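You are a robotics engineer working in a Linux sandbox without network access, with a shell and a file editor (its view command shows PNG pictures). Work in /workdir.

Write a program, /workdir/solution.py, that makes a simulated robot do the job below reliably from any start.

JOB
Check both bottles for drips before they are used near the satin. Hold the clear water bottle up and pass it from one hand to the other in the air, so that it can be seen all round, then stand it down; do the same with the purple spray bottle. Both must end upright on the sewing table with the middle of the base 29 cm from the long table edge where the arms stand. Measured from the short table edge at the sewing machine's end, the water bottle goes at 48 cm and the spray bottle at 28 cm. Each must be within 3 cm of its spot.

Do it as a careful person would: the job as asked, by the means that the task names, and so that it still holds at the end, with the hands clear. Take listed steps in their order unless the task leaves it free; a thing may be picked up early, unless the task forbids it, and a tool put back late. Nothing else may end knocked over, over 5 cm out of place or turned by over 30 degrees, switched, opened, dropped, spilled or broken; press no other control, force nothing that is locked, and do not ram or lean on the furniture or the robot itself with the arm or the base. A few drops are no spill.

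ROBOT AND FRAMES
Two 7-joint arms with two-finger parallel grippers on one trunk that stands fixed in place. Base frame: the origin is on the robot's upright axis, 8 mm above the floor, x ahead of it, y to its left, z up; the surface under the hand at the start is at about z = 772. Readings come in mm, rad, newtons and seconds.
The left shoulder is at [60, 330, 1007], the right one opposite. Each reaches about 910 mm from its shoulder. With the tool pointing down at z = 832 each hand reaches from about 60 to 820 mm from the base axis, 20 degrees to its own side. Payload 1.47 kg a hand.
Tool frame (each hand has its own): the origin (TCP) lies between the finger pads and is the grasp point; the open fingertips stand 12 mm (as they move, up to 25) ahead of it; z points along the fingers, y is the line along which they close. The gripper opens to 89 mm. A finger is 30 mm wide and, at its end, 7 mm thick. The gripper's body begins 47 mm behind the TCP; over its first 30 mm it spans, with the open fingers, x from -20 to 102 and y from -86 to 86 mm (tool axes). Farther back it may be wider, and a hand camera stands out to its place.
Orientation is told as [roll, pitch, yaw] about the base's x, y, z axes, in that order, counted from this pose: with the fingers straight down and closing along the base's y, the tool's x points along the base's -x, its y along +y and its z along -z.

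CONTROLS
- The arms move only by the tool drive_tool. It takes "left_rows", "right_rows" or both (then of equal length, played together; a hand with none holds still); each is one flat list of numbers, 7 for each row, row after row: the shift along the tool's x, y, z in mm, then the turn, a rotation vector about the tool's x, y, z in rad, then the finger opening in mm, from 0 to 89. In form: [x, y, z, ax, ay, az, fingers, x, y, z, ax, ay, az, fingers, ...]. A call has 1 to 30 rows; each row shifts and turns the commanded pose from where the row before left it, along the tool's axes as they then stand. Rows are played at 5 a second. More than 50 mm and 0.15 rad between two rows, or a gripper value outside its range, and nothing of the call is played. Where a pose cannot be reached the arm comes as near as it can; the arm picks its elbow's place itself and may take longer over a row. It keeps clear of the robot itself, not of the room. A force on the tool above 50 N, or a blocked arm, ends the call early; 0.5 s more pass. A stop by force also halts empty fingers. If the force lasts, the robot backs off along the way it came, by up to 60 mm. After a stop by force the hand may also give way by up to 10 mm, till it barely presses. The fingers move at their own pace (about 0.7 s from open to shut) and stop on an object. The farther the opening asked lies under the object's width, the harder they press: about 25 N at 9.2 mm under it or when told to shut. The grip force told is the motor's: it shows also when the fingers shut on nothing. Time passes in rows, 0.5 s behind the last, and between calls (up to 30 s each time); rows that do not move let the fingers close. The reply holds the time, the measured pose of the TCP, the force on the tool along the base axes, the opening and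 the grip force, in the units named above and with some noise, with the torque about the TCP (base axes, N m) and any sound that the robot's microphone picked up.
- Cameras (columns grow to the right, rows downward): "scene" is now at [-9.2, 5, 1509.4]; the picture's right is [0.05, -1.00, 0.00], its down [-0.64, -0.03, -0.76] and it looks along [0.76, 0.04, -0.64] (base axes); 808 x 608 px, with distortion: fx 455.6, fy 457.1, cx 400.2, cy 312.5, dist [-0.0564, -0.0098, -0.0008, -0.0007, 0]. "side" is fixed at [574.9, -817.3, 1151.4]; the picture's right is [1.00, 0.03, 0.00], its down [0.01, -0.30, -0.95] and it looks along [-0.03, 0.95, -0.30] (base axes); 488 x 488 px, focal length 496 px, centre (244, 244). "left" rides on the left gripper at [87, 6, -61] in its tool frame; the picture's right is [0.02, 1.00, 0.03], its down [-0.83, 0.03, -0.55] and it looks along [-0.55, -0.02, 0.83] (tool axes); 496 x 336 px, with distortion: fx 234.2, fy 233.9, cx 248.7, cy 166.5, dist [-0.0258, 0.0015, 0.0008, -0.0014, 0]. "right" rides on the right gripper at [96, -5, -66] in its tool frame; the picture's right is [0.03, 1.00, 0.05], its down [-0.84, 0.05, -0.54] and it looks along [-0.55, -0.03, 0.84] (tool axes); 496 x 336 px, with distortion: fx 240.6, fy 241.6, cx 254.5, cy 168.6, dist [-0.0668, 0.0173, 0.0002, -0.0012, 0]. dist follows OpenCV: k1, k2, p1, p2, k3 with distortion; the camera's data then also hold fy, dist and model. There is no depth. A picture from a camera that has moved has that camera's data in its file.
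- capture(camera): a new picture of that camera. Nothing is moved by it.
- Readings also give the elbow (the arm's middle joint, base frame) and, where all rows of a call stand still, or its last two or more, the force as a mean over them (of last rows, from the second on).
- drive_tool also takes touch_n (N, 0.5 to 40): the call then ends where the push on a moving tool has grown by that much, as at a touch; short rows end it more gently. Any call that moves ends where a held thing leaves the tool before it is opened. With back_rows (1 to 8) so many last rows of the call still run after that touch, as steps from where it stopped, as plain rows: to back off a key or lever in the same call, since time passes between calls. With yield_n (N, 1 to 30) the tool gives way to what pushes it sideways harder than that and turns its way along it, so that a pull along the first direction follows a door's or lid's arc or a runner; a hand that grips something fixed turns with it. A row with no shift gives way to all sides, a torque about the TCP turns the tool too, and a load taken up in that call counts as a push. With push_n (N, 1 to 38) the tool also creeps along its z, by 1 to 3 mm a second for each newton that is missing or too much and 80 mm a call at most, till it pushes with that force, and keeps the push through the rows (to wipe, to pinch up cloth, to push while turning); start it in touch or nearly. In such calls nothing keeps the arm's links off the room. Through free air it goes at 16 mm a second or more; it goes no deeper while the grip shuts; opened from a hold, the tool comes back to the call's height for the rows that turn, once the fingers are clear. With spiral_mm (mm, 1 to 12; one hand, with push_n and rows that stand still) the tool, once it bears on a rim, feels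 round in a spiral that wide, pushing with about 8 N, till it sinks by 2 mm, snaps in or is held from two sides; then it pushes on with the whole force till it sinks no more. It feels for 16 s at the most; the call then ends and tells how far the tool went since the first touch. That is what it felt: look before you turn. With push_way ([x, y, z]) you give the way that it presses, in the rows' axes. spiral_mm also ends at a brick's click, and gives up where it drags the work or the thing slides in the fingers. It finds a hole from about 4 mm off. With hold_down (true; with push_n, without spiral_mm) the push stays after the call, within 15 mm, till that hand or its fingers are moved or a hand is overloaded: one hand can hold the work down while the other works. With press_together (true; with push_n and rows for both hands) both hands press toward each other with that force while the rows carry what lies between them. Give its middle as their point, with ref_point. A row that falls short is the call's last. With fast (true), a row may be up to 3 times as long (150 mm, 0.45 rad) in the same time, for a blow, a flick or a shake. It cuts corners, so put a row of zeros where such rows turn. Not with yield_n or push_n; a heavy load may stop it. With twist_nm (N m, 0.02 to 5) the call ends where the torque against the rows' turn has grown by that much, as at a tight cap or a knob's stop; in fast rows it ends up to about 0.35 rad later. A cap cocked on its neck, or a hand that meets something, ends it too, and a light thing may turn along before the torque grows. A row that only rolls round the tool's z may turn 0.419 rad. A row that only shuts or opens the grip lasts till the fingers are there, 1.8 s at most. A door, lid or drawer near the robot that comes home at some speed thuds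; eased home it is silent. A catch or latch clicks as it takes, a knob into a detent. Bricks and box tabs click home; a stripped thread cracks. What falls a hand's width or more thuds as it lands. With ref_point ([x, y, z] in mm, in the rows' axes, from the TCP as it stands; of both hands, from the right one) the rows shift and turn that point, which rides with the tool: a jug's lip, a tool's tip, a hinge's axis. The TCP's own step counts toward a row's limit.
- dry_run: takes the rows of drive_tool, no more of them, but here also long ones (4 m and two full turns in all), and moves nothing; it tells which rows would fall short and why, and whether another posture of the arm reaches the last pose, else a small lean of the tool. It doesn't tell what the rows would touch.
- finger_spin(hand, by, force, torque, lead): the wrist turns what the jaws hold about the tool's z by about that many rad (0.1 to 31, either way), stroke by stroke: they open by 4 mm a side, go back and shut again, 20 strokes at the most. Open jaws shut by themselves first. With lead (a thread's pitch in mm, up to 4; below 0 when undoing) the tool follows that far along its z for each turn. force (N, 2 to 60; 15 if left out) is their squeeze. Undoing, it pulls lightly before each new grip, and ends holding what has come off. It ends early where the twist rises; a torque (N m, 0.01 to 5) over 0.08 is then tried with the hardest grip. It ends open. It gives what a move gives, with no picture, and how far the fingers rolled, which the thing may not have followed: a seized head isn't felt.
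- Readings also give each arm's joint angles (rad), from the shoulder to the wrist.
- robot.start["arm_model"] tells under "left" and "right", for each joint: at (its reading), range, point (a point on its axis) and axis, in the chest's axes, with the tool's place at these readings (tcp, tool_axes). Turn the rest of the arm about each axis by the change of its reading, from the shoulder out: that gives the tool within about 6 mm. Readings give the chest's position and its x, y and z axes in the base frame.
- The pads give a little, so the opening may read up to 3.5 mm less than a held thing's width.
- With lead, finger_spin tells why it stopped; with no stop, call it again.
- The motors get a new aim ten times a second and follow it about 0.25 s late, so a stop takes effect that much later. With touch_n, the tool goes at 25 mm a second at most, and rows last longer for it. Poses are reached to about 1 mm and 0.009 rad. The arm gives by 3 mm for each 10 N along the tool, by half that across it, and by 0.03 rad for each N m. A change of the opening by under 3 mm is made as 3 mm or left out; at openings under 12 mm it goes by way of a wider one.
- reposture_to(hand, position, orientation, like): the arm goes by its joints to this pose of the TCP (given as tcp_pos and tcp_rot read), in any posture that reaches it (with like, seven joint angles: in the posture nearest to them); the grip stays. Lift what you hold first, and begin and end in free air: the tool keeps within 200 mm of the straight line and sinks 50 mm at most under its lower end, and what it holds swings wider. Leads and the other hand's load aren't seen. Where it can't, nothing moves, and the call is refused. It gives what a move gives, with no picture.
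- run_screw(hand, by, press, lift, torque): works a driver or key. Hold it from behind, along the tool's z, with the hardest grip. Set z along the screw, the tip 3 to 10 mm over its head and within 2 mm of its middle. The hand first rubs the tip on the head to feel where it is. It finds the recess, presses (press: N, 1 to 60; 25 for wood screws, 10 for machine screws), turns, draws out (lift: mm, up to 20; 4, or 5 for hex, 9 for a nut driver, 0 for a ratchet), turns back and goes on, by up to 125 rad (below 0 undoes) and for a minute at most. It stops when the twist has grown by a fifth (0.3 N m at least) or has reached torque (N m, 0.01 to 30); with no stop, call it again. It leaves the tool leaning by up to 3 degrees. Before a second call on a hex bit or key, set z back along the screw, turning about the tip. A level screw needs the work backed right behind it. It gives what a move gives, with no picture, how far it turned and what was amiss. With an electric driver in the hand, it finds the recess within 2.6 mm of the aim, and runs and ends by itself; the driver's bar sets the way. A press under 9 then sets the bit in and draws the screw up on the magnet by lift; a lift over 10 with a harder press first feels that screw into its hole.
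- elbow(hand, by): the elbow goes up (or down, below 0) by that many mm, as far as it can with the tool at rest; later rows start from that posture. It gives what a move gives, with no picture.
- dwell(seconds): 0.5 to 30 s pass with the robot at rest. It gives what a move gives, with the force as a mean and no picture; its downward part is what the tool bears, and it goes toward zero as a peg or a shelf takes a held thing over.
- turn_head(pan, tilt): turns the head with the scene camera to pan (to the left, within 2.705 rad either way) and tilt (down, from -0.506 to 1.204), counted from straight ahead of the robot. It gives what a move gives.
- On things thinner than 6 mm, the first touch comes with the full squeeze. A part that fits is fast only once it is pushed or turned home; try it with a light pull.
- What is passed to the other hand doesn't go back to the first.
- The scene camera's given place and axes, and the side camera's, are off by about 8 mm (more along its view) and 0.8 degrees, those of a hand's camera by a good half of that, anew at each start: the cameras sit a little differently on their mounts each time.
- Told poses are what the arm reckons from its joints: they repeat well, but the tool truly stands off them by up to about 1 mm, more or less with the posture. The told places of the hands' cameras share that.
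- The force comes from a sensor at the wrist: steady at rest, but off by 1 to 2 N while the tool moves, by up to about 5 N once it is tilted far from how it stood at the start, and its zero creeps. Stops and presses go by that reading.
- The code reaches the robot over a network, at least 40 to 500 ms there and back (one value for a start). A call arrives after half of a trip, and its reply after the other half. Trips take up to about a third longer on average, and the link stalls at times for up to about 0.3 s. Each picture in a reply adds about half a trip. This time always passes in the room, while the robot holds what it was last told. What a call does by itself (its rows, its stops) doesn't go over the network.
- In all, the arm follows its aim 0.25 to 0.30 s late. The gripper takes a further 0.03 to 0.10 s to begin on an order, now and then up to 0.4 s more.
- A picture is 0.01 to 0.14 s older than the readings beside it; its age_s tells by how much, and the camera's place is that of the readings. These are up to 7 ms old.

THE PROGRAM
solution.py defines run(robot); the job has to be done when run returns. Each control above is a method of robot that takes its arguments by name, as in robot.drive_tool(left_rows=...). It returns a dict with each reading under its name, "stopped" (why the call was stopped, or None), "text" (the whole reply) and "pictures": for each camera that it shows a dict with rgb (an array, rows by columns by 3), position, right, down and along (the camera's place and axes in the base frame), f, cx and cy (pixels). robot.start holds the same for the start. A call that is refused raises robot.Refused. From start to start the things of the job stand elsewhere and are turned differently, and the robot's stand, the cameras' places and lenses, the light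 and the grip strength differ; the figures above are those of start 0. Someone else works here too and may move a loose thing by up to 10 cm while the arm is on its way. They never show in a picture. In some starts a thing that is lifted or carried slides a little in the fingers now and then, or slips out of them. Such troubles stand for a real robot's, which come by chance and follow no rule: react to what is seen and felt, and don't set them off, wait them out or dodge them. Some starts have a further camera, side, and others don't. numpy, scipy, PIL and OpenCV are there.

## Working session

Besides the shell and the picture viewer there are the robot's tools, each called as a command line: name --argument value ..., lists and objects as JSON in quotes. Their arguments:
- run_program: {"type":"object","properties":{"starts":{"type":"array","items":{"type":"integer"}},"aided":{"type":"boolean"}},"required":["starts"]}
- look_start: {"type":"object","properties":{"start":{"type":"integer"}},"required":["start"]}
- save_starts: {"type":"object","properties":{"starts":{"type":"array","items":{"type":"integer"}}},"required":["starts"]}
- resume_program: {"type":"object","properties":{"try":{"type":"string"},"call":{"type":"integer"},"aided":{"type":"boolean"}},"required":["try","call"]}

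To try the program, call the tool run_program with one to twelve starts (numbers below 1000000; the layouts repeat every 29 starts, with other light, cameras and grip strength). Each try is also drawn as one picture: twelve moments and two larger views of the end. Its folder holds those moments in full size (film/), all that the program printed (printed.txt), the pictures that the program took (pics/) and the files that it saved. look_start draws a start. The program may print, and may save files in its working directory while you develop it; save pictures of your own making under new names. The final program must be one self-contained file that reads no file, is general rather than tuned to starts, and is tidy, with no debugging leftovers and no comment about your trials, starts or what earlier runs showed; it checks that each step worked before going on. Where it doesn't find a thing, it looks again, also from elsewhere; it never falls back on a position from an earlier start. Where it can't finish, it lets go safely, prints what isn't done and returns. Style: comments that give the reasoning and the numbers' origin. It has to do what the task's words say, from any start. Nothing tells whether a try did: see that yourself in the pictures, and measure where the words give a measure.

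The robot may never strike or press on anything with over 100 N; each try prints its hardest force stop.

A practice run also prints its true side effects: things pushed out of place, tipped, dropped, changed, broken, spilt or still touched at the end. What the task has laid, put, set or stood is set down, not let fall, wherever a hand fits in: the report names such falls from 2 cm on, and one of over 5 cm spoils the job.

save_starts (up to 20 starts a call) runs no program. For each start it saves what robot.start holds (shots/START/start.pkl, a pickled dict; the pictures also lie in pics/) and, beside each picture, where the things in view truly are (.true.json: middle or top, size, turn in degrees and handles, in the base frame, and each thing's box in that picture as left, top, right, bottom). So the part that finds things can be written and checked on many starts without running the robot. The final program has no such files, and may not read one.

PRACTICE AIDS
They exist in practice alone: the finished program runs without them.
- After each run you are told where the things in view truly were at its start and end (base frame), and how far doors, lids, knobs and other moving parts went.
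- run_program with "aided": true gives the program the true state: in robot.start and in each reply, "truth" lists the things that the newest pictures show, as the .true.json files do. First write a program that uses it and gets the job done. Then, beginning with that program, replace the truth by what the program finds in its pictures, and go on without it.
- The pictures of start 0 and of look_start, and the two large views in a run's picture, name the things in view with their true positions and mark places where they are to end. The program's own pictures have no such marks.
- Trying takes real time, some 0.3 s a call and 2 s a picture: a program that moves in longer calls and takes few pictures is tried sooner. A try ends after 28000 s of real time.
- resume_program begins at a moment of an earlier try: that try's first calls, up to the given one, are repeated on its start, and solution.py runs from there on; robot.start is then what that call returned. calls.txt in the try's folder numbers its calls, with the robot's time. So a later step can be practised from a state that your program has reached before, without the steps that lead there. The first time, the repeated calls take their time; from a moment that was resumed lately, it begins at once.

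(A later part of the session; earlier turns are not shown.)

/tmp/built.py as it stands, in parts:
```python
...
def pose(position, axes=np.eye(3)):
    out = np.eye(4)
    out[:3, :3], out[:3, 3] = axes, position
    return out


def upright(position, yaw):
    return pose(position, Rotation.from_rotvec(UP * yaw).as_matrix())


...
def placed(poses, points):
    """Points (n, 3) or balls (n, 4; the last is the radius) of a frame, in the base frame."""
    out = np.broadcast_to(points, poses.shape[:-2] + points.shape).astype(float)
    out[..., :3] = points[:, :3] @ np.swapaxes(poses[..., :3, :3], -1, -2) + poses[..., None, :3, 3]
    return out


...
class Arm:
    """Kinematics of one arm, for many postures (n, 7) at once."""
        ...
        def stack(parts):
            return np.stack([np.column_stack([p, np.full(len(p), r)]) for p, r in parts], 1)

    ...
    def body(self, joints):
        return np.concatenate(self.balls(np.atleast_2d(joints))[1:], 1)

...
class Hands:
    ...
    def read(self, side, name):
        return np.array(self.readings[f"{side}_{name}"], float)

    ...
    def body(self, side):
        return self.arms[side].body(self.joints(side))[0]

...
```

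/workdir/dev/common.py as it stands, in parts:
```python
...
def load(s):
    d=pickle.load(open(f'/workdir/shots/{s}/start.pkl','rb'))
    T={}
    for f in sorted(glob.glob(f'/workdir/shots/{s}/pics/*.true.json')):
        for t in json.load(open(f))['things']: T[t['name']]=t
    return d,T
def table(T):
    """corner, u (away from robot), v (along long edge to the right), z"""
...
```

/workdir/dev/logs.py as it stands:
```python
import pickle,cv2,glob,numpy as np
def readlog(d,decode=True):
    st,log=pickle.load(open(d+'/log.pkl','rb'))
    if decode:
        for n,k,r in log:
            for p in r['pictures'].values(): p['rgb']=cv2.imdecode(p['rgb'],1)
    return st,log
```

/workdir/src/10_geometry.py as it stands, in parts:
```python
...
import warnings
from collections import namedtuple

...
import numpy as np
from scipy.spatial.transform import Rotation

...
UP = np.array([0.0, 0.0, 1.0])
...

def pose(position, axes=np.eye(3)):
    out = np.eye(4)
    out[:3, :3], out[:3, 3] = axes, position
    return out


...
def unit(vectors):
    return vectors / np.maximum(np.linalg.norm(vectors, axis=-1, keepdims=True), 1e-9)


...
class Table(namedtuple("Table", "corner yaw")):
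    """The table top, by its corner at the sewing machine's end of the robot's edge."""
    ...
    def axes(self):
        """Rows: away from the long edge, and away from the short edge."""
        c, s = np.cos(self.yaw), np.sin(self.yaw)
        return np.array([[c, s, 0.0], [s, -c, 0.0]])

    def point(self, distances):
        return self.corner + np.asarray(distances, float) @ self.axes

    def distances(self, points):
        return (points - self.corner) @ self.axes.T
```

View /workdir/pics/a.png

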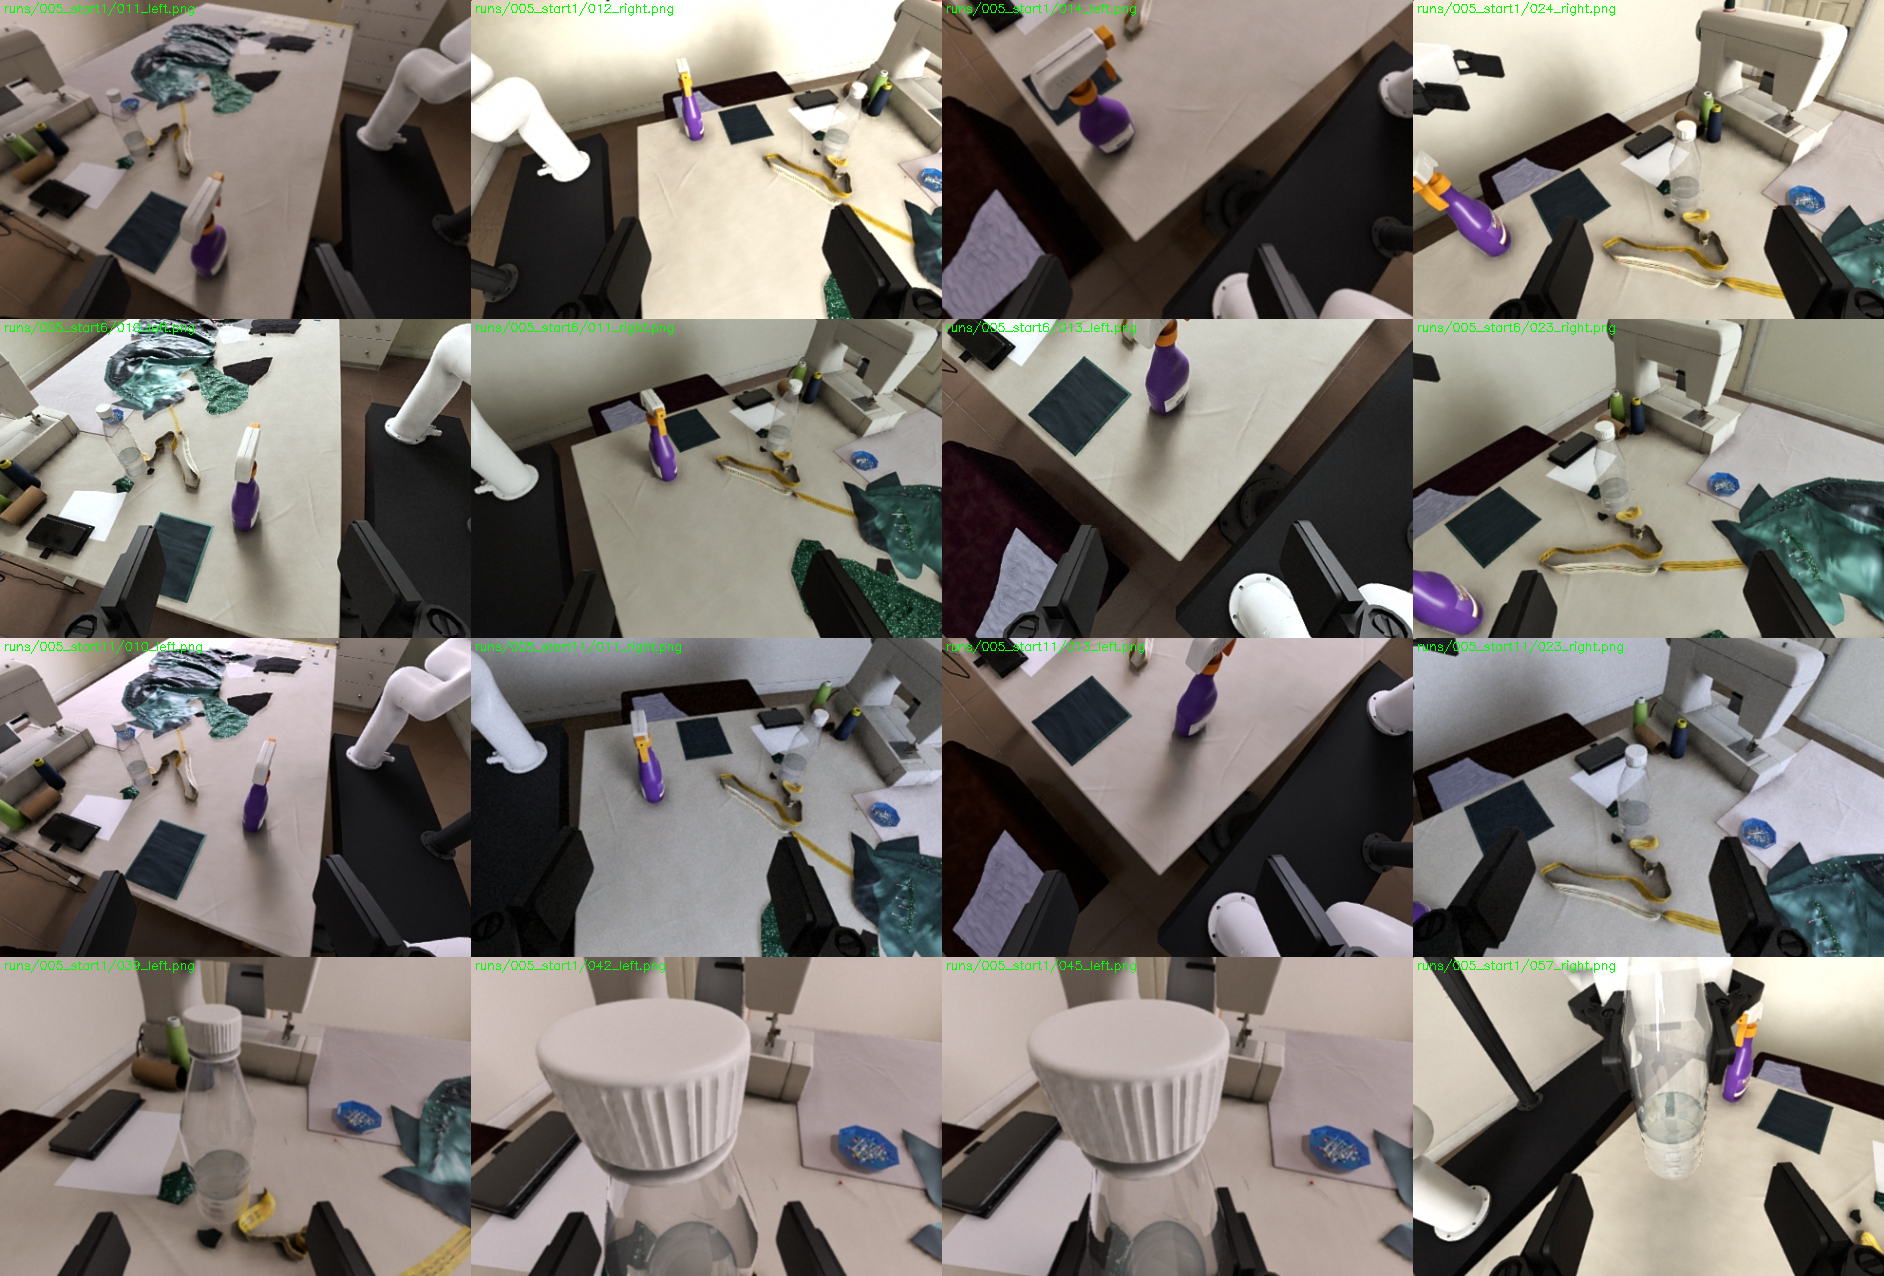

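```bash
cd /workdir/src && cat > 25_views.py <<'E'
# ------------------------------------------------------------------- pictures

class View:
    """A picture without its lens distortion, and where it shows the room and not the robot."""

    def __init__(self, picture, robot_balls):
        self.eye = np.array(picture["position"], float)
        self.axes = np.array([picture["right"], picture["down"], picture["along"]], float)
        self.focal = picture["f"]
        self.lens = np.array([[self.focal, 0, picture["cx"]],
                              [0, picture.get("fy", self.focal), picture["cy"]], [0, 0, 1]])
        distortion = np.array(picture.get("dist", np.zeros(5)), float)
        raw = np.ascontiguousarray(picture["rgb"], np.float32)
        maps = cv2.initUndistortRectifyMap(self.lens, distortion, None, self.lens,
                                           raw.shape[1::-1], cv2.CV_32FC1)
        self.rgb = np.clip(cv2.remap(raw, *maps, cv2.INTER_CUBIC, borderMode=cv2.BORDER_REPLICATE), 0, 255)
        self.grey = self.rgb.mean(2)
        self.clear = np.ones_like(self.grey)
        self.hide(robot_balls)

    def hide(self, balls):
        """Count the part of the picture that these balls cover as not seen."""
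        turn = np.linspace(0, 2 * np.pi, 16, endpoint=False)[:, None]
        for *centre, radius in balls:
            sight = centre - self.eye
            if sight @ self.axes[2] > 1.2 * radius:
                across = unit(np.cross(sight, self.axes[1]))
                rim = np.cos(turn) * across + np.sin(turn) * np.cross(unit(sight), across)
                cv2.fillConvexPoly(self.clear, self.project(centre + radius * rim).astype(np.int32), 0)

    def project(self, points):
        seen = (points - self.eye.astype(points.dtype)) @ (self.lens @ self.axes).T.astype(points.dtype)
        return seen[..., :2] / np.maximum(seen[..., 2:], 1)

    def on_plane(self, pixels, height):
        rays = np.column_stack([pixels, np.ones(len(pixels))]) @ np.linalg.inv(self.lens @ self.axes).T
        return self.eye + rays * (height - self.eye[2]) / rays[:, 2:]

    @cached_property
    def edges(self):
        """Edge directions as (cos, sin) of twice the angle, so that light and dark sides count alike.

        Any edge well over the picture's grain counts fully: the clear bottle's are faint.
        """
        smooth = cv2.GaussianBlur(self.grey, (0, 0), 0.7)
        dx, dy = (cv2.Scharr(smooth, -1, *order, scale=1 / 32) for order in ((1, 0), (0, 1)))
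        energy = dx * dx + dy * dy
        grain = np.percentile(np.append(energy[(self.grey > 50) & (self.grey < 250)], 0.1), 25)
        field = cv2.GaussianBlur(np.dstack([dy * dy - dx * dx, -2 * dx * dy, energy]), (0, 0), 0.7)
        return field[..., :2] / (field[..., 2:] + 12 * grain + 0.5) * self.clear[..., None]


def sample(image, pixels):
    """The image at pixels (..., 2), and zero outside it."""
    flat = pixels.reshape(-1, pixels.shape[-2], 2).astype(np.float32)
    parts = [cv2.remap(image, flat[k:k + 30000], None, cv2.INTER_LINEAR)  # remap's size limit
             for k in range(0, len(flat), 30000)]
    return np.concatenate(parts).reshape(pixels.shape[:-1] + image.shape[2:])


# ------------------------------------------------------------------ the table

def edge_steps(view, points, inward):
    """How much lighter it is just inside than just outside the points, against the table's white."""
    white = np.percentile(view.grey, 85)
    level = np.dstack([np.minimum(view.grey / white, 1), view.clear]).astype(np.float32)
    inside, outside = (sample(level, view.project(points + way * inward)) for way in (1, -1))
    return (inside[..., 0] - outside[..., 0]) * (inside[..., 1] * outside[..., 1] > 0.99)


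def rough_table(views, height):
    """Try all lines for the two edges, at right angles, where the light top meets the dark floor."""
    best = (0.0, None)
    for yaw in np.radians(np.arange(-20, 20.1, 1)):
        frame = Table(height * UP, yaw)
        found = []
        for edge, offsets, extent in ((0, np.arange(100, 450, 4), np.arange(-400, 200, 10)),
                                      (1, np.arange(-650, -100, 4), np.arange(350, 800, 10))):
            grid = np.stack(np.meshgrid(offsets, extent, indexing="ij")[::1 - 2 * edge], -1)
            steps = sum(edge_steps(view, frame.point(grid), 12 * frame.axes[edge]).mean(1)
                        for view in views) / len(views)
            found.append((steps.max(), offsets[steps.argmax()]))
        strength, corner = np.transpose(found)
        if strength.min() > 0.15 and strength.sum() > best[0]:
            best = strength.sum(), Table(frame.point(corner), yaw)
    return best[1]


def exact_table(views, table):
    """Fit both edges to the steepest fall of brightness across them; None if one isn't seen."""
    across = np.arange(-30, 30.1, 0.5)
    rims = []
    for edge, extent in ((0, np.arange(30, 850, 10)), (1, np.arange(30, 500, 5))):
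        points = table.point(np.stack(np.meshgrid(across, extent)[::1 - 2 * edge], -1))
        found = []
        for view in views:
            steps = edge_steps(view, points, 3 * table.axes[edge])
            found.append(points[np.arange(len(points)), steps.argmax(1)][steps.max(1) > 0.2])
        rims.append(np.vstack(found))

    def misses(values):
        trial = Table(np.array([*values[:2], table.height]), values[2] / 500)
        return [trial.distances(rim)[:, edge] for edge, rim in enumerate(rims)]

    if min(len(rim) for rim in rims) < 20:
        return None
    values = least_squares(lambda v: np.concatenate(misses(v)), [*table.corner[:2], 500 * table.yaw],
                           loss="soft_l1", f_scale=3).x
    if max(np.median(np.abs(miss)) for miss in misses(values)) > 6:
        return None
    return Table(np.array([*values[:2], table.height]), values[2] / 500)


E
sed -i 's/^from collections import namedtuple/from collections import namedtuple\nfrom functools import cached_property/; s/^from scipy.spatial.transform/from scipy.optimize import least_squares\nfrom scipy.spatial.transform/' 10_geometry.py
cd ../dev; cat >> logs.py <<'E'
def views(S,d):
    st,log=readlog(d);last=st;arms={h:S.Arm(st,h) for h in S.SIDES};out=[]
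    for i,(n,k,r) in enumerate(log):
        if 'time' in r: last=r
        if n=='capture':
            c=k['camera'];v=S.View(r['pictures'][c],np.vstack([arms[h].body(np.array(last[h+'_joint angles']))[0] for h in S.SIDES]))
            v.cam=c;v.i=i;v.truth={t['name']:t for t in r.get('truth',[])};v.last=last;out.append(v)
    return st,out
def truetable(S,s):
    import common
    d,T=common.load(s%29);C,u,v,z=common.table(T);return S.Table(np.r_[C,z],np.arctan2(u[1],u[0]))
E
cat > ttab.py <<'E'
from logs import *;from mk import *;S=mod('25');import common
np.set_printoptions(precision=1,suppress=True,linewidth=200)
for s in range(1,13):
    st,V=views(S,f'../runs/005_start{s}');tt=truetable(S,s)
    r=S.rough_table(V[:3],780.);r2=S.Table(np.r_[r.corner[:2],tt.height],r.yaw);e=S.exact_table(V[3:5],r2);e2=S.exact_table(V[1:5],r2)
    f=lambda t:np.r_[tt.distances(t.point((290,280)))-(290,280),tt.distances(t.point((290,480)))-(290,480)] if t else None
    print(s,f(r),f(e),f(e2))
M=[]
for s in range(40):
    d,T=common.load(s)
    for h in S.SIDES:
        c=d['pictures'][h];R=S.Rotation.from_euler('xyz',d[h+'_tcp_rot']).as_matrix()@S.TOOL_DOWN
        a=c['along']@R;M.append([*(c['position']-d[h+'_tcp_pos'])@R,np.degrees(np.arctan2(-a[0],a[2])),np.degrees(a[1]),c['f'],*c['rgb'].shape[:2]])
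print(np.min(M,0),np.mean(M,0),np.max(M,0))
E
python3 ttab.py
```

```text
1 [  4.9 -18.6   8.3 -18.6] [-0.3 -1.8 -1.  -1.8] [-0.6 -5.6 -0.7 -5.6]
2 [ 0.3 -0.2  1.2 -0.2] [1.4 2.3 1.2 2.3] [-0.7 -1.2 -1.4 -1.2]
3 [-2.  -0.6 -3.3 -0.6] [-0.4  1.5 -0.1  1.5] None
4 [-4.1  1.1 -2.4  1.1] [-0.7 -4.5  1.4 -4.5] [-1.6 -4.1  0.7 -4.1]
5 [ 5.2 -2.2  5.9 -2.2] [ 7.9 -2.4  9.  -2.4] [ 8.9 -1.9  9.3 -1.9]
6 [-10.9   9.   -8.4   9. ] [-1.3  1.4 -1.7  1.4] None
7 [-0.5 -2.4 -2.2 -2.5] [-4.7 -5.1 -5.4 -5.1] None
8 [-3.9 -8.1 -4.8 -8.1] [ 3.3 -0.7  1.6 -0.7] [3.7 0.  2.5 0. ]
9 [ 3.1 -6.1  5.2 -6.1] [ 6.9 -6.1  6.1 -6.1] [ 7.3 -5.1  7.1 -5.1]
10 [ 0.3 -8.5  1.4 -8.5] [-0.  -9.3 -0.  -9.3] None
11 [-4.9 -2.7 -9.9 -2.8] [-3.   1.3 -2.9  1.3] [-4.6 -1.9 -4.8 -1.9]
12 [ -0.2 -11.8   3.7 -11.9] [-2.  -0.8 -0.4 -0.8] None
[ 83.1  -6.3 -66.8  26.3  -4.2 201.9 336.  496. ] [ 88.8   0.8 -63.2  31.6  -0.3 244.5 336.  496. ] [ 97.8   6.7 -59.8  36.1   3.8 285.5 336.  496. ]
```

```bash
cd /workdir/dev && cat > avg.py <<'E'
from logs import *;from mk import *;S=mod('25')
W=[];P=[]
for s in range(1,13):
    st,V=views(S,f'../runs/005_start{s}')
    for v in V:
        for name,L in(('water bottle',W),('small spray bottle',P)):
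            t=v.truth.get(name)
            if not t or t['tilt']>1 or v.cam=='scene':continue
            k=1 if L is W else t['size'][2]/230
            B=S.upright(np.array(t['centre'])-t['size'][2]/2*S.UP,np.radians(t['yaw']+180))@S.pose([-8.5*k*(L is P),0,0]);p=B[:3,3]
            d=p+[0,0,100]-v.eye;ax=p+np.linspace(0,220,12)[:,None]*S.UP
            if S.sample(v.clear,v.project(ax)).min()<.5:continue
            el=np.degrees(np.arcsin(-S.unit(d)[2]));h=S.unit(d*[1,1,0])
            L.append((v.focal/np.linalg.norm(d),s,el,abs(h@B[:3,0]),v,B,k,h))
W.sort(key=lambda l:-l[0]);P.sort(key=lambda l:-l[0])
sel=W[:4]+[l for l in P if l[3]<.35][:2]+[l for l in P if l[3]>.98 and l[2]<40][:1];out=[]
for m,s,el,c,v,B,k,h in sel:
    print(round(m,2),s,round(el),round(c,2))
    r=np.cross(h,S.UP)
    if len(out) in(4,5): r=B[:3,0]
    X,Z=np.meshgrid(np.arange(-60,70,.4) if len(out) in(4,5) else np.arange(-45,45,.4),np.arange(250,-30,-.4))
    im=S.sample(v.rgb[...,::-1].copy(),v.project(B[:3,3]+k*X[...,None]*r+k*Z[...,None]*S.UP));im=np.clip(im*235/np.percentile(im,98),0,255).astype('u1')
    for z in range(0,250,10):
        for x in range(-60,61,10): cv2.circle(im,(int((x-X[0,0])/.4),int((250-z)/.4)),1,(0,255,0) if z%50 and x else (0,0,255),-1)
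    out.append(im)
cv2.imwrite('../pics/a.png',np.hstack(out))
E
python3 avg.py
```

```text
1.34 3 49 0.09
1.19 11 48 0.91
1.19 1 48 0.34
1.11 4 47 0.82
0.67 3 63 0.3
0.59 1 60 0.06
0.69 6 39 1.0
```

View /workdir/pics/a.png

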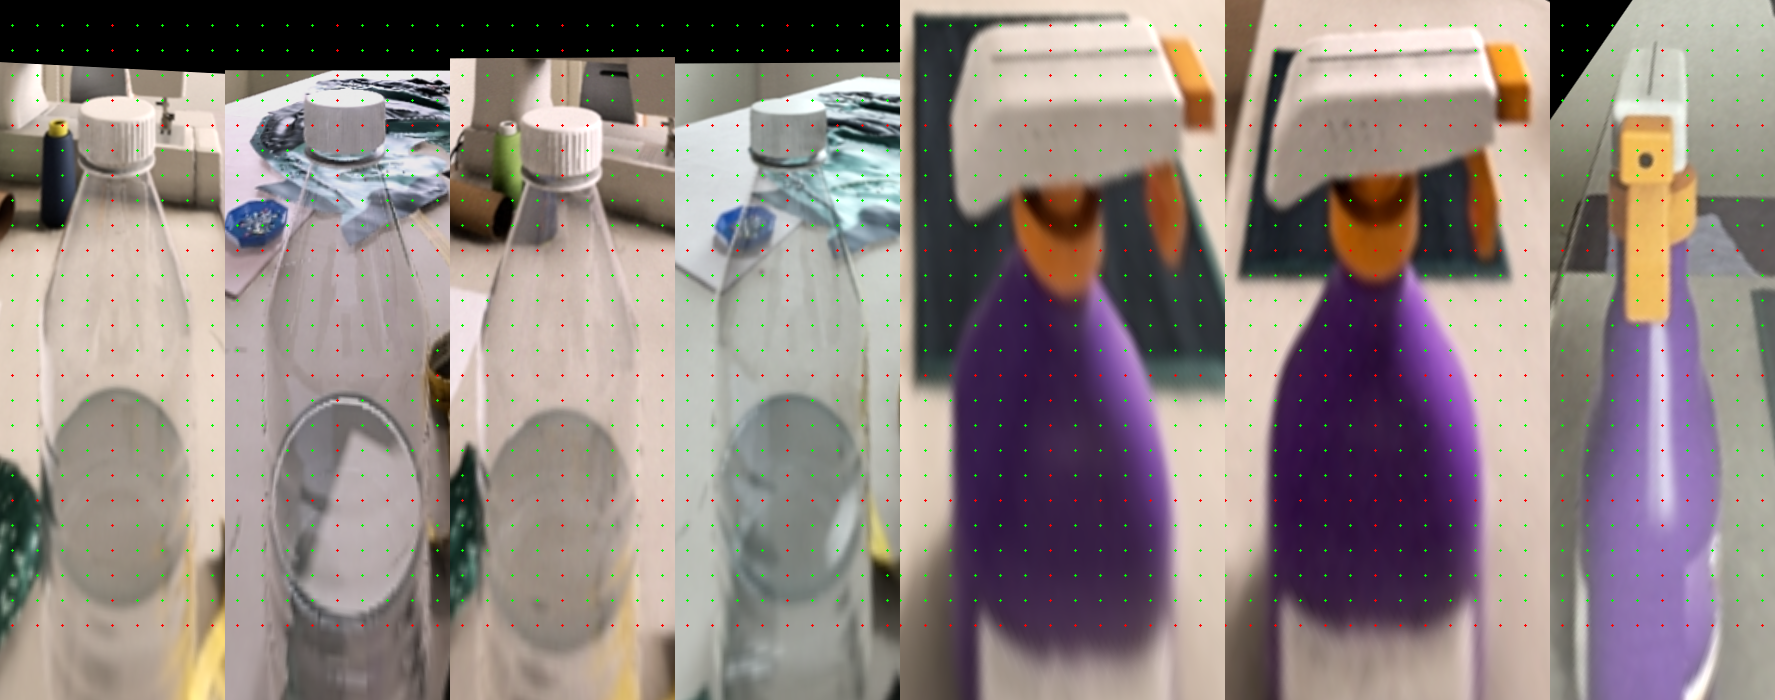

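```bash
cd /workdir/src && cat > 30_bottles.py <<'E'
# ---------------------------------------------------------------- the bottles

def climb(rate, steps, rounds=40):
    """The values near zero that rate best: try steps all round, and halve them when none helps."""
    ways = np.array(list(itertools.product((0, -1, 1), repeat=len(steps)))) * steps
    values, size = np.zeros(len(steps)), 1.0
    for _ in range(rounds):
        ratings = rate(values + size * ways)
        best = ratings.argmax()
        values = values + size * ways[best]
        size /= 2 if best == 0 else 1
        if size < 0.1:
            break
    return values, float(ratings[best])


class Bottle:
    """A bottle's frame has its origin in the middle of the base and z up its axis.

    Its shape is measured from close pictures; where it is comes from the cameras alone.
    """

    def __init__(self):
        self.pose = None
        self.scale = 1.0
        self.passed_to = None  # the hand that took it over in the air

    @property
    def balls(self):
        return self.BALLS * self.scale

    @property
    def stands(self):
        return self.pose[2, 2] > 0.9


class WaterBottle(Bottle):
    """It has no colour, so it is found by the direction of the faint edges along its outline."""
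    name = "water bottle"
    spot = (290.0, 480.0)  # from the long and the short edge, as the job asks
    BALLS = np.array([(0, 0, z, r) for z, r in (
        (25, 35), (55, 34), (85, 34), (115, 34), (148, 26), (175, 18), (196, 19))], float)
    PROFILE = np.array([(0, 29.5), (120, 29.5), (135, 27.5), (180, 13), (189, 15.5), (206, 15.5)])
    # Rims that show as arcs (height, radius, half angle): the cap's top and foot, the water's top.
    RIMS = ((205.5, 15.0, np.pi), (188.0, 15.5, 1.2), (53.0, 28.5, np.pi))

    def match(self, view, bases, axes, level=True):
        """How well bottles with these bases and axes fit a view: 0 by chance, 1 at best.

        level tells that the water's top lies square to the axis.
        """
        to_eye = view.eye - bases
        rise = (to_eye * axes).sum(1, keepdims=True)
        front = to_eye - rise * axes
        away = np.linalg.norm(front, axis=1, keepdims=True) + 1e-6
        z = np.tile(np.r_[np.arange(10, 176, 7.5), 193, 198, 203], 2)
        radius = np.interp(z, *self.PROFILE.T)
        slope = np.interp(z + 1, *self.PROFILE.T) - radius
        # The outline runs where the line of sight grazes the wall, this far round from the front.
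        grazing = (radius + slope * (rise - z)) / away
        cos = np.clip(grazing, -1, 1)
        sin = np.sqrt(1 - cos * cos) * np.repeat((1, -1), len(z) // 2)
        points = [np.stack(np.broadcast_arrays(radius * cos, radius * sin, z), -1)]
        ways = [np.stack(np.broadcast_arrays(slope * cos, slope * sin, 1.0), -1)]
        for height, radius, half in self.RIMS if level else self.RIMS[:2]:
            turn = np.linspace(-half, half, int(radius * half / 3), endpoint=False)
            c, s = np.cos(turn), np.sin(turn)
            points.append(np.tile(np.column_stack([radius * c, radius * s, 0 * c + height]), (len(bases), 1, 1)))
            ways.append(np.tile(np.column_stack([-s, c, 0 * c]), (len(bases), 1, 1)))
        frame = np.stack([front / away, np.cross(axes, front / away), axes], 1).astype(np.float32)
        points = np.concatenate(points, 1, dtype=np.float32) @ frame + bases[:, None].astype(np.float32)
        pixels = view.project(points)
        ahead = view.project(points + np.concatenate(ways, 1, dtype=np.float32) @ frame) - pixels
        dx, dy = ahead[..., 0], ahead[..., 1]
        seen = sample(view.edges, pixels)
        agree = (seen[..., 0] * (dx * dx - dy * dy) + seen[..., 1] * 2 * dx * dy) / (dx * dx + dy * dy + 1e-9)
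        agree[:, :len(z)] *= np.abs(grazing) < 1
        return agree.mean(1)


class SprayBottle(Bottle):
    """It is found by its purple body and orange fittings. Its x points along the nozzle."""
    name = "spray bottle"
    spot = (290.0, 280.0)
    HEIGHT = 230.0  # at scale 1
    HEAD = [(-33, 0, 195, 14), (-22, 0, 213, 20), (3, 0, 213, 20), (28, 0, 215, 18)]
    BALLS = np.array([(x, 0, z, 30) for x in (-16, 16) for z in (22, 52, 80)] + HEAD + [
        (0, 0, 112, 30), (0, 0, 145, 17), (0, 0, 174, 20),                  # shoulder to collar
        (50, 0, 215, 14), (38, 0, 187, 11), (43, 0, 163, 11)], float)       # nozzle, trigger
    # Parts as stacks of ovals: height, x of the middle, half width, half thickness.
    BODY = ((0, 0, 38, 23), (6, 0, 42, 26.5), (72, 0, 42, 26.5), (90, 0, 39, 25),
            (115, 0, 28, 20), (142, 0, 14, 13.5), (163, 0, 13.5, 13.5))
    FITTINGS = (((163, 0, 17, 17), (183, 0, 17, 17), (184, 0, 11, 11), (194, 0, 11, 11)),  # collar
                ((206, 51, 8, 9), (225, 51, 8, 9), (226, 51, 1, 1)),                       # nozzle
                ((153, 42, 4, 7), (170, 44, 4, 7), (200, 36, 5, 7)))                       # trigger

    def __init__(self):
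        super().__init__()
        points, normals = self.skin(self.BODY, 7)
        plain = (np.abs(points[:, 0]) > 32) | (points[:, 2] > 68)  # the labels cover the rest
        self.purple = points[plain], normals[plain]
        self.labels = points[~plain], normals[~plain]
        self.orange = [np.vstack(part) for part in zip(*(self.skin(f, 6) for f in self.FITTINGS))]

    @staticmethod
    def skin(ovals, spacing):
        """Patches of a part's surface: their middles, and their normals times their areas."""
        ovals = np.array(ovals, float)
        points, normals = [], []
        for low, high in zip(ovals, ovals[1:]):
            rings = np.linspace(low, high, int(np.abs(high - low).max() / spacing) + 2)
            turn = np.linspace(0, 2 * np.pi, int(np.pi * (low[2] + low[3]) / spacing) + 3)
            z, x, a, b = rings.T[..., None]
            net = np.stack(np.broadcast_arrays(x + a * np.cos(turn), b * np.sin(turn), z), -1)
            points.append((net[1:, 1:] + net[:-1, :-1] + net[1:, :-1] + net[:-1, 1:]).reshape(-1, 3) / 4)
            normals.append(np.cross(net[1:, 1:] - net[:-1, :-1], net[1:, :-1] - net[:-1, 1:]).reshape(-1, 3) / 2)
        return np.vstack(points), np.vstack(normals)

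    def match(self, view, poses):
        """How well bottles at these poses (with the scale in them) fit a view, from 0 to 1."""
        eyes = placed(np.linalg.inv(poses), view.eye[None])
        head = np.array(self.HEAD, float)

        def cover(points, normals):
            """Pixels that the patches fill: in all, purple ones and orange ones."""
            sight = eyes - points
            far = np.linalg.norm(sight, axis=-1)
            sight /= far[..., None]
            area = np.maximum((sight * normals).sum(-1), 0) * (view.focal / far) ** 2
            for *centre, radius in head:  # the white head hides what is behind it
                along = (sight * (centre - points)).sum(-1)
                beside = np.sqrt(np.maximum(((centre - points) ** 2).sum(-1) - np.maximum(along, 0) ** 2, 0))
                area *= np.clip((beside - radius) / 5 + 1, 0, 1)
            pixels = view.project(placed(poses, points))
            slant = ((pixels - view.lens[:2, 2]) ** 2).sum(-1) / view.focal ** 2
            return (sample(view.colours, pixels) * (area * (1 + slant) ** 1.5)[..., None]).sum(1).T

        body, purple, hidden = cover(*self.purple)
        on_labels = cover(*self.labels)[1]
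        fittings, covered, orange = cover(*self.orange)
        overlap = 2 * (purple + on_labels) / (body - hidden + on_labels + view.colours[..., 1].sum() + 50)
        return 0.75 * overlap + 0.25 * orange / (fittings + 10)


E
python3 - <<'E'
s=open('25_views.py').read()
s=s.replace('''

def sample(image''','''
    @cached_property
    def colours(self):
        """For each pixel: is it seen, is it the spray bottle's purple, is it orange."""
        # The table and walls are near white, which takes out the light's and the camera's cast.
        light = self.grey >= np.percentile(self.grey, 60)
        red, green, blue = np.moveaxis(self.rgb / np.maximum(np.median(self.rgb[light], 0), 1), 2, 0)
        purple = ((blue - green > 0.25 * blue + 0.04) & (red - green > 0.15 * (blue - green))
                  & (red < blue)).astype(np.uint8)
        purple = cv2.morphologyEx(purple, cv2.MORPH_OPEN, np.ones((3, 3), np.uint8))
        orange = (red - blue > 0.42 * red + 0.04) & (np.abs(green - blue - 0.52 * (red - blue)) < 0.26 * (red - blue))
        layers = np.dstack([np.ones_like(red), purple, orange]) * self.clear[..., None]
        return cv2.GaussianBlur(layers.astype(np.float32), (0, 0), 1.0)


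def sample(image''')
open('25_views.py','w').write(s)
E
cd ../dev; cat > twat.py <<'E'
from logs import *;from mk import *;S=mod('30');import common,time
np.set_printoptions(precision=1,suppress=True,linewidth=200)
w=S.WaterBottle()
for s in range(1,13):
    st,V=views(S,f'../runs/005_start{s}');tt=truetable(S,s);o=[]
    G=np.stack(np.meshgrid(np.arange(30,720,4.),np.arange(30,750,4.),indexing='ij'),-1).reshape(-1,2);B=tt.point(G)
    for v in [V[k] for k in (0,1,2,5,6,8,-3,-2,-1)]:
        t=v.truth.get('water bottle');t0=time.time()
        m=w.match(v,B,np.tile(S.UP,(len(B),1)))
        if not t: o.append('   -/%.2f     '%m.max());continue
        d=np.linalg.norm(B[:,:2]-t['centre'][:2],axis=1);k=np.argmax(m*(d<30))
        o.append('%.2f/%.2f(%2.0f)'%(m[k],m[d>45].max(),d[k]))
    print(s,*o,'%.1fs'%(time.time()-t0))
E
python3 twat.py
```

```text
1 0.60/0.44(24) 0.59/0.32( 5) 0.55/0.28(18) 0.68/0.27( 1) 0.61/0.34(14) 0.54/0.21( 5) 0.61/0.35(20) 0.60/0.51( 5) 0.55/0.39( 8) 0.3s
2 0.60/0.33(12) 0.64/0.47(12) 0.61/0.35( 8) 0.66/0.29(13) 0.61/0.35( 5) 0.44/0.20(16) 0.72/0.45(12) 0.45/0.36(18) 0.50/0.30( 2) 0.3s
3 0.68/0.46(10) 0.64/0.47( 4) 0.65/0.32( 8) 0.78/0.29( 8) 0.57/0.31( 4) 0.60/0.27(10) 0.75/0.39( 7) 0.50/0.52(11) 0.43/0.38( 8) 0.3s
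4 0.57/0.39(15) 0.57/0.34( 5) 0.51/0.29( 5) 0.68/0.36( 1) 0.61/0.32( 5) 0.60/0.22( 5) 0.74/0.37(14) 0.68/0.54( 3) 0.57/0.46( 3) 0.3s
5 0.55/0.37(23) 0.65/0.44( 1) 0.52/0.34( 5) 0.70/0.30( 7) 0.53/0.29( 7) 0.58/0.20(13) 0.77/0.44(17) 0.54/0.50( 4) 0.57/0.40( 7) 0.3s
6 0.55/0.36(16) 0.64/0.49(22) 0.47/0.37( 4) 0.54/0.34(16) 0.61/0.31( 7) 0.55/0.23(13) 0.72/0.39(11) 0.61/0.51(22) 0.55/0.41( 7) 0.4s
7 0.63/0.40(11) 0.59/0.33( 8) 0.50/0.36(11) 0.64/0.32( 2) 0.51/0.25(10) 0.46/0.18( 4) 0.76/0.44( 6) 0.39/0.58( 8) 0.43/0.32(11) 0.3s
8 0.64/0.41(16) 0.56/0.34(11) 0.49/0.42(11) 0.58/0.31(11) 0.55/0.24( 2) 0.56/0.23(10) 0.71/0.32( 6) 0.66/0.39( 9) 0.58/0.26( 4) 0.3s
9 0.57/0.32( 6) 0.57/0.32(23) 0.47/0.28( 4) 0.59/0.27(14) 0.52/0.33( 4) 0.48/0.21(11) 0.72/0.39( 1) 0.54/0.45(15) 0.56/0.35( 4) 0.3s
10 0.55/0.39(25) 0.62/0.53(10) 0.62/0.33( 7) 0.66/0.30( 5) 0.54/0.28( 2) 0.42/0.23( 4) 0.65/0.44(23) 0.49/0.54(10) 0.24/0.31( 7) 0.3s
11 0.05/0.35(26) 0.58/0.46(10) 0.50/0.33(10) 0.73/0.34( 8) 0.50/0.26( 8) 0.60/0.24( 5) 0.04/0.36(22) 0.63/0.51(18) 0.44/0.30( 9) 0.3s
12 0.54/0.39(14) 0.65/0.43(11) 0.45/0.31( 9) 0.72/0.38(11) 0.54/0.32( 7) 0.56/0.20(16) 0.68/0.42( 4) 0.62/0.52(15) 0.57/0.25( 5) 0.3s
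```

```bash
cd /workdir/src && python3 - <<'E'
s=open('25_views.py').read()
s=s.replace('''    def __init__(self, picture, robot_balls):
        self.eye = np.array(picture["position"], float)
        self.axes = np.array([picture["right"], picture["down"], picture["along"]], float)
''','''    def __init__(self, camera, picture, robot_balls, mount=np.zeros(6)):
        self.camera = camera
        self.told = np.array([picture[key] for key in ("position", "right", "down", "along")], float)
        self.seat(mount)
''').replace('''    def hide(self''','''    def seat(self, mount):
        """Correct the camera's told place by a shift (mm) and a turn (degrees) in its own axes."""
        self.eye = self.told[0] + mount[:3] @ self.told[1:]
        self.axes = Rotation.from_rotvec(mount[3:], degrees=True).as_matrix() @ self.told[1:]

    def hide(self''')
s+='''def shared_marks(views, table):
    """Corners of flat things that two views both show: (view, pixels, other view, its pixels).

    Laid onto the table's plane, all views of a flat thing look alike; things that stand up don't.
    """
    cell, patch, reach = 2.0, 11, 20  # mm for a cell; a patch's half size and the search, in cells
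    grid = table.point(np.stack(np.meshgrid(np.arange(-80, 800, cell), np.arange(-80, 1100, cell)), -1))
    flats = []
    for view in views:
        pixels = view.project(grid).astype(np.float32)
        flat = cv2.GaussianBlur(sample(view.grey, pixels), (0, 0), 1.0)
        seen = cv2.erode((sample(view.clear, pixels) > 0.99).astype(np.uint8), np.ones((2 * patch + 5,) * 2))
        rim = patch + reach + 1
        flats.append((view, pixels, flat, np.pad(seen[rim:-rim, rim:-rim], rim)))
    marks = []
    for (view, pixels, flat, seen), (other, other_pixels, other_flat, other_seen) in itertools.combinations(flats, 2):
        corners = cv2.goodFeaturesToTrack(flat, 80, 0.03, 8, mask=seen & other_seen, blockSize=7)
        pairs = []
        for x, y in [] if corners is None else corners[:, 0].astype(int):
            fit = cv2.matchTemplate(other_flat[y - rim + 1:y + rim, x - rim + 1:x + rim],
                                    flat[y - patch:y + patch + 1, x - patch:x + patch + 1], cv2.TM_CCOEFF_NORMED)
            fine = cv2.resize(fit, None, fx=5, fy=5, interpolation=cv2.INTER_LANCZOS4)
            _, likeness, _, peak = cv2.minMaxLoc(fine)
            if likeness > 0.9:
                there = (x, y) + (np.array(peak) - 2) / 5 - reach
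                pairs.append((pixels[y, x], sample(other_pixels, there[None])[0]))
        if pairs:
            here, there = np.swapaxes(pairs, 0, 1)
            marks.append((view, here, other, there))
    return marks


def calibrate(views, table):
    """The table's height and each camera's mount error, such that all views agree on the marks."""
    marks = shared_marks(views, table)
    cameras = sorted({view.camera for view in views})
    # The robot's data: the scene camera is off by about 8 mm (more along its view) and 0.8
    # degrees, a hand's by a good half of that, and the table's height by 10 mm.
    usual = np.array([np.array((8, 8, 12, 0.8, 0.8, 0.8)) * (1 if c == "scene" else 0.6) for c in cameras])

    def unpack(values):
        return table.height + 10 * values[0], dict(zip(cameras, usual * values[1:].reshape(-1, 6)))

    def misses(values, slack):
        height, mounts = unpack(values)
        for view in views:
            view.seat(mounts[view.camera])
        apart = np.vstack([np.zeros((0, 3))] + [view.on_plane(here, height) - other.on_plane(there, height)
                                                for view, here, other, there in marks])[:, :2]
        # Marks that miss by much more than the slack are false or not flat, and stop counting.
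        return np.append(apart / np.sqrt(slack ** 2 + (apart ** 2).sum(1, keepdims=True)), 0.5 * values)

    values = np.zeros(1 + usual.size)
    for slack in (12.0, 5.0, 2.0):
        values = least_squares(misses, values, args=(slack,), max_nfev=30).x
    return unpack(values)


'''
open('25_views.py','w').write(s)
s=open('../dev/logs.py').read().replace("S.View(r['pictures'][c]","S.View(c,r['pictures'][c]").replace("    return st,out","""    st['views']=[S.View(c,st['pictures'][c],np.vstack([arms[h].body(np.array(st[h+'_joint angles']))[0] for h in S.SIDES])) for c in S.SIDES]
    return st,out""")
open('../dev/logs.py','w').write(s)
E
cd ../dev; cat > tcal.py <<'E'
from logs import *;from mk import *;S=mod('30');import common,time
np.set_printoptions(precision=1,suppress=True,linewidth=200)
w=S.WaterBottle();CAL={}
for s in range(1,13):
    st,V=views(S,f'../runs/005_start{s}');tt=truetable(S,s);t0=time.time()
    r=S.rough_table(V[:3],780.);U=st['views']+V[:7]
    n=sum(len(m[1]) for m in S.shared_marks(U,r))
    z,M=S.calibrate(U,r);dt=time.time()-t0;CAL[s]=M
    for v in V: v.seat(M[v.camera])
    e=S.exact_table(V[3:5],S.Table(np.r_[r.corner[:2],z],r.yaw))
    f=lambda t:np.r_[tt.distances(t.point((290,280)))-(290,280),tt.distances(t.point((290,480)))-(290,480)] if t else None
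    o=[]
    for v in [V[k] for k in (0,1,2,5,6,8,-3,-2,-1)]:
        t=v.truth.get('water bottle')
        G=np.stack(np.meshgrid(np.arange(-30,30,1.),np.arange(-30,30,1.),[0]),-1).reshape(-1,3);B=G+[*t['centre'][:2],z]
        m=w.match(v,B,np.tile(S.UP,(len(B),1)));k=m.argmax();o.append('%.2f(%2.0f)'%(m[k],np.linalg.norm(G[k])))
    print(s,n,'dz %.1f'%(z-tt.height),f(e),*o,M['left'],'%.1fs'%dt)
pickle.dump(CAL,open('cal.pkl','wb'))
E
python3 tcal.py
```

```text
1 826 dz 2.3 [0.6 0.6 1.  0.6] 0.62( 1) 0.61( 2) 0.55( 4) 0.69( 1) 0.60( 0) 0.55( 2) 0.69( 2) 0.59( 1) 0.59( 2) [-0.2 -5.2  2.   0.3 -0.   0.3] 2.8s
2 799 dz 1.4 [ 1.8 -2.7  2.4 -2.7] 0.62( 2) 0.65( 0) 0.61( 2) 0.68( 2) 0.63( 2) 0.60( 5) 0.74( 0) 0.45( 1) 0.54( 2) [ 2.7  7.2 -0.4 -0.   0.5  0. ] 2.5s
3 684 dz 4.7 [ 1.7 -2.4  2.3 -2.4] 0.66( 3) 0.65( 2) 0.66( 2) 0.79( 3) 0.61( 2) 0.53( 3) 0.77( 2) 0.48( 1) 0.45( 1) [-1.9  3.1 -3.  -0.2  0.2 -0. ] 2.9s
4 1097 dz 2.8 [0.9 0.  1.  0. ] 0.58( 1) 0.57( 0) 0.51( 1) 0.67( 2) 0.61( 2) 0.56( 3) 0.76( 2) 0.68( 0) 0.56( 1) [-1.3  3.9 -1.2 -0.6 -0.3 -0.8] 2.8s
5 924 dz 3.2 [ 2.6 -2.5  2.5 -2.5] 0.58( 3) 0.65( 1) 0.54( 1) 0.69( 2) 0.56( 0) 0.55( 4) 0.79( 1) 0.55( 3) 0.57( 1) [ 2.5  5.3 -6.2 -0.3  0.  -0.6] 2.9s
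6 903 dz 2.9 [1.7 0.4 2.  0.4] 0.57( 1) 0.65( 1) 0.48( 1) 0.61( 1) 0.61( 1) 0.58( 4) 0.73( 1) 0.61( 1) 0.58( 1) [ 0.1  2.8 -7.9  0.7 -0.9 -0.3] 2.4s
7 956 dz 1.2 [ 2.1 -2.9  2.1 -2.9] 0.63( 1) 0.60( 1) 0.51( 1) 0.68( 1) 0.55( 1) 0.55( 1) 0.77( 0) 0.42( 1) 0.45( 1) [-2.6 -0.3 -4.7 -0.2 -0.4 -0.2] 2.6s
8 913 dz 1.7 [ 2.2 -0.7  1.8 -0.7] 0.63( 1) 0.56( 1) 0.50( 2) 0.62( 1) 0.55( 1) 0.57( 4) 0.75( 0) 0.66( 1) 0.57( 1) [ 1.9  2.7  2.   0.2 -0.2  0.1] 2.9s
9 884 dz 2.7 [ 2.1 -0.5  2.  -0.5] 0.55( 0) 0.53( 2) 0.52( 0) 0.57( 1) 0.55( 1) 0.55( 2) 0.74( 0) 0.55( 3) 0.58( 0) [ 4.9  3.1  6.7  0.  -0.4  0.1] 2.7s
10 826 dz 1.0 [ 1.2 -6.1  1.8 -6.1] 0.60( 1) 0.62( 4) 0.63( 1) 0.67( 1) 0.57( 1) 0.48( 1) 0.69( 2) 0.50( 6) 0.23( 9) [ 3.5  1.   6.7 -0.2 -0.1  0. ] 2.7s
11 737 dz 1.6 [ 2.5 -0.8  2.1 -0.8] 0.10(30) 0.59( 0) 0.52( 1) 0.76( 1) 0.52( 1) 0.66( 1) 0.05( 7) 0.61( 1) 0.46( 1) [-2.7 -1.1  7.9  0.5  0.3 -0.3] 2.9s
12 961 dz 3.4 [1.8 0.3 2.4 0.3] 0.52( 2) 0.66( 2) 0.46( 1) 0.72( 2) 0.56( 1) 0.52( 2) 0.70( 2) 0.62( 1) 0.59( 2) [ 2.4  7.2 -3.8 -0.1 -0.4 -0.5] 3.1s
```

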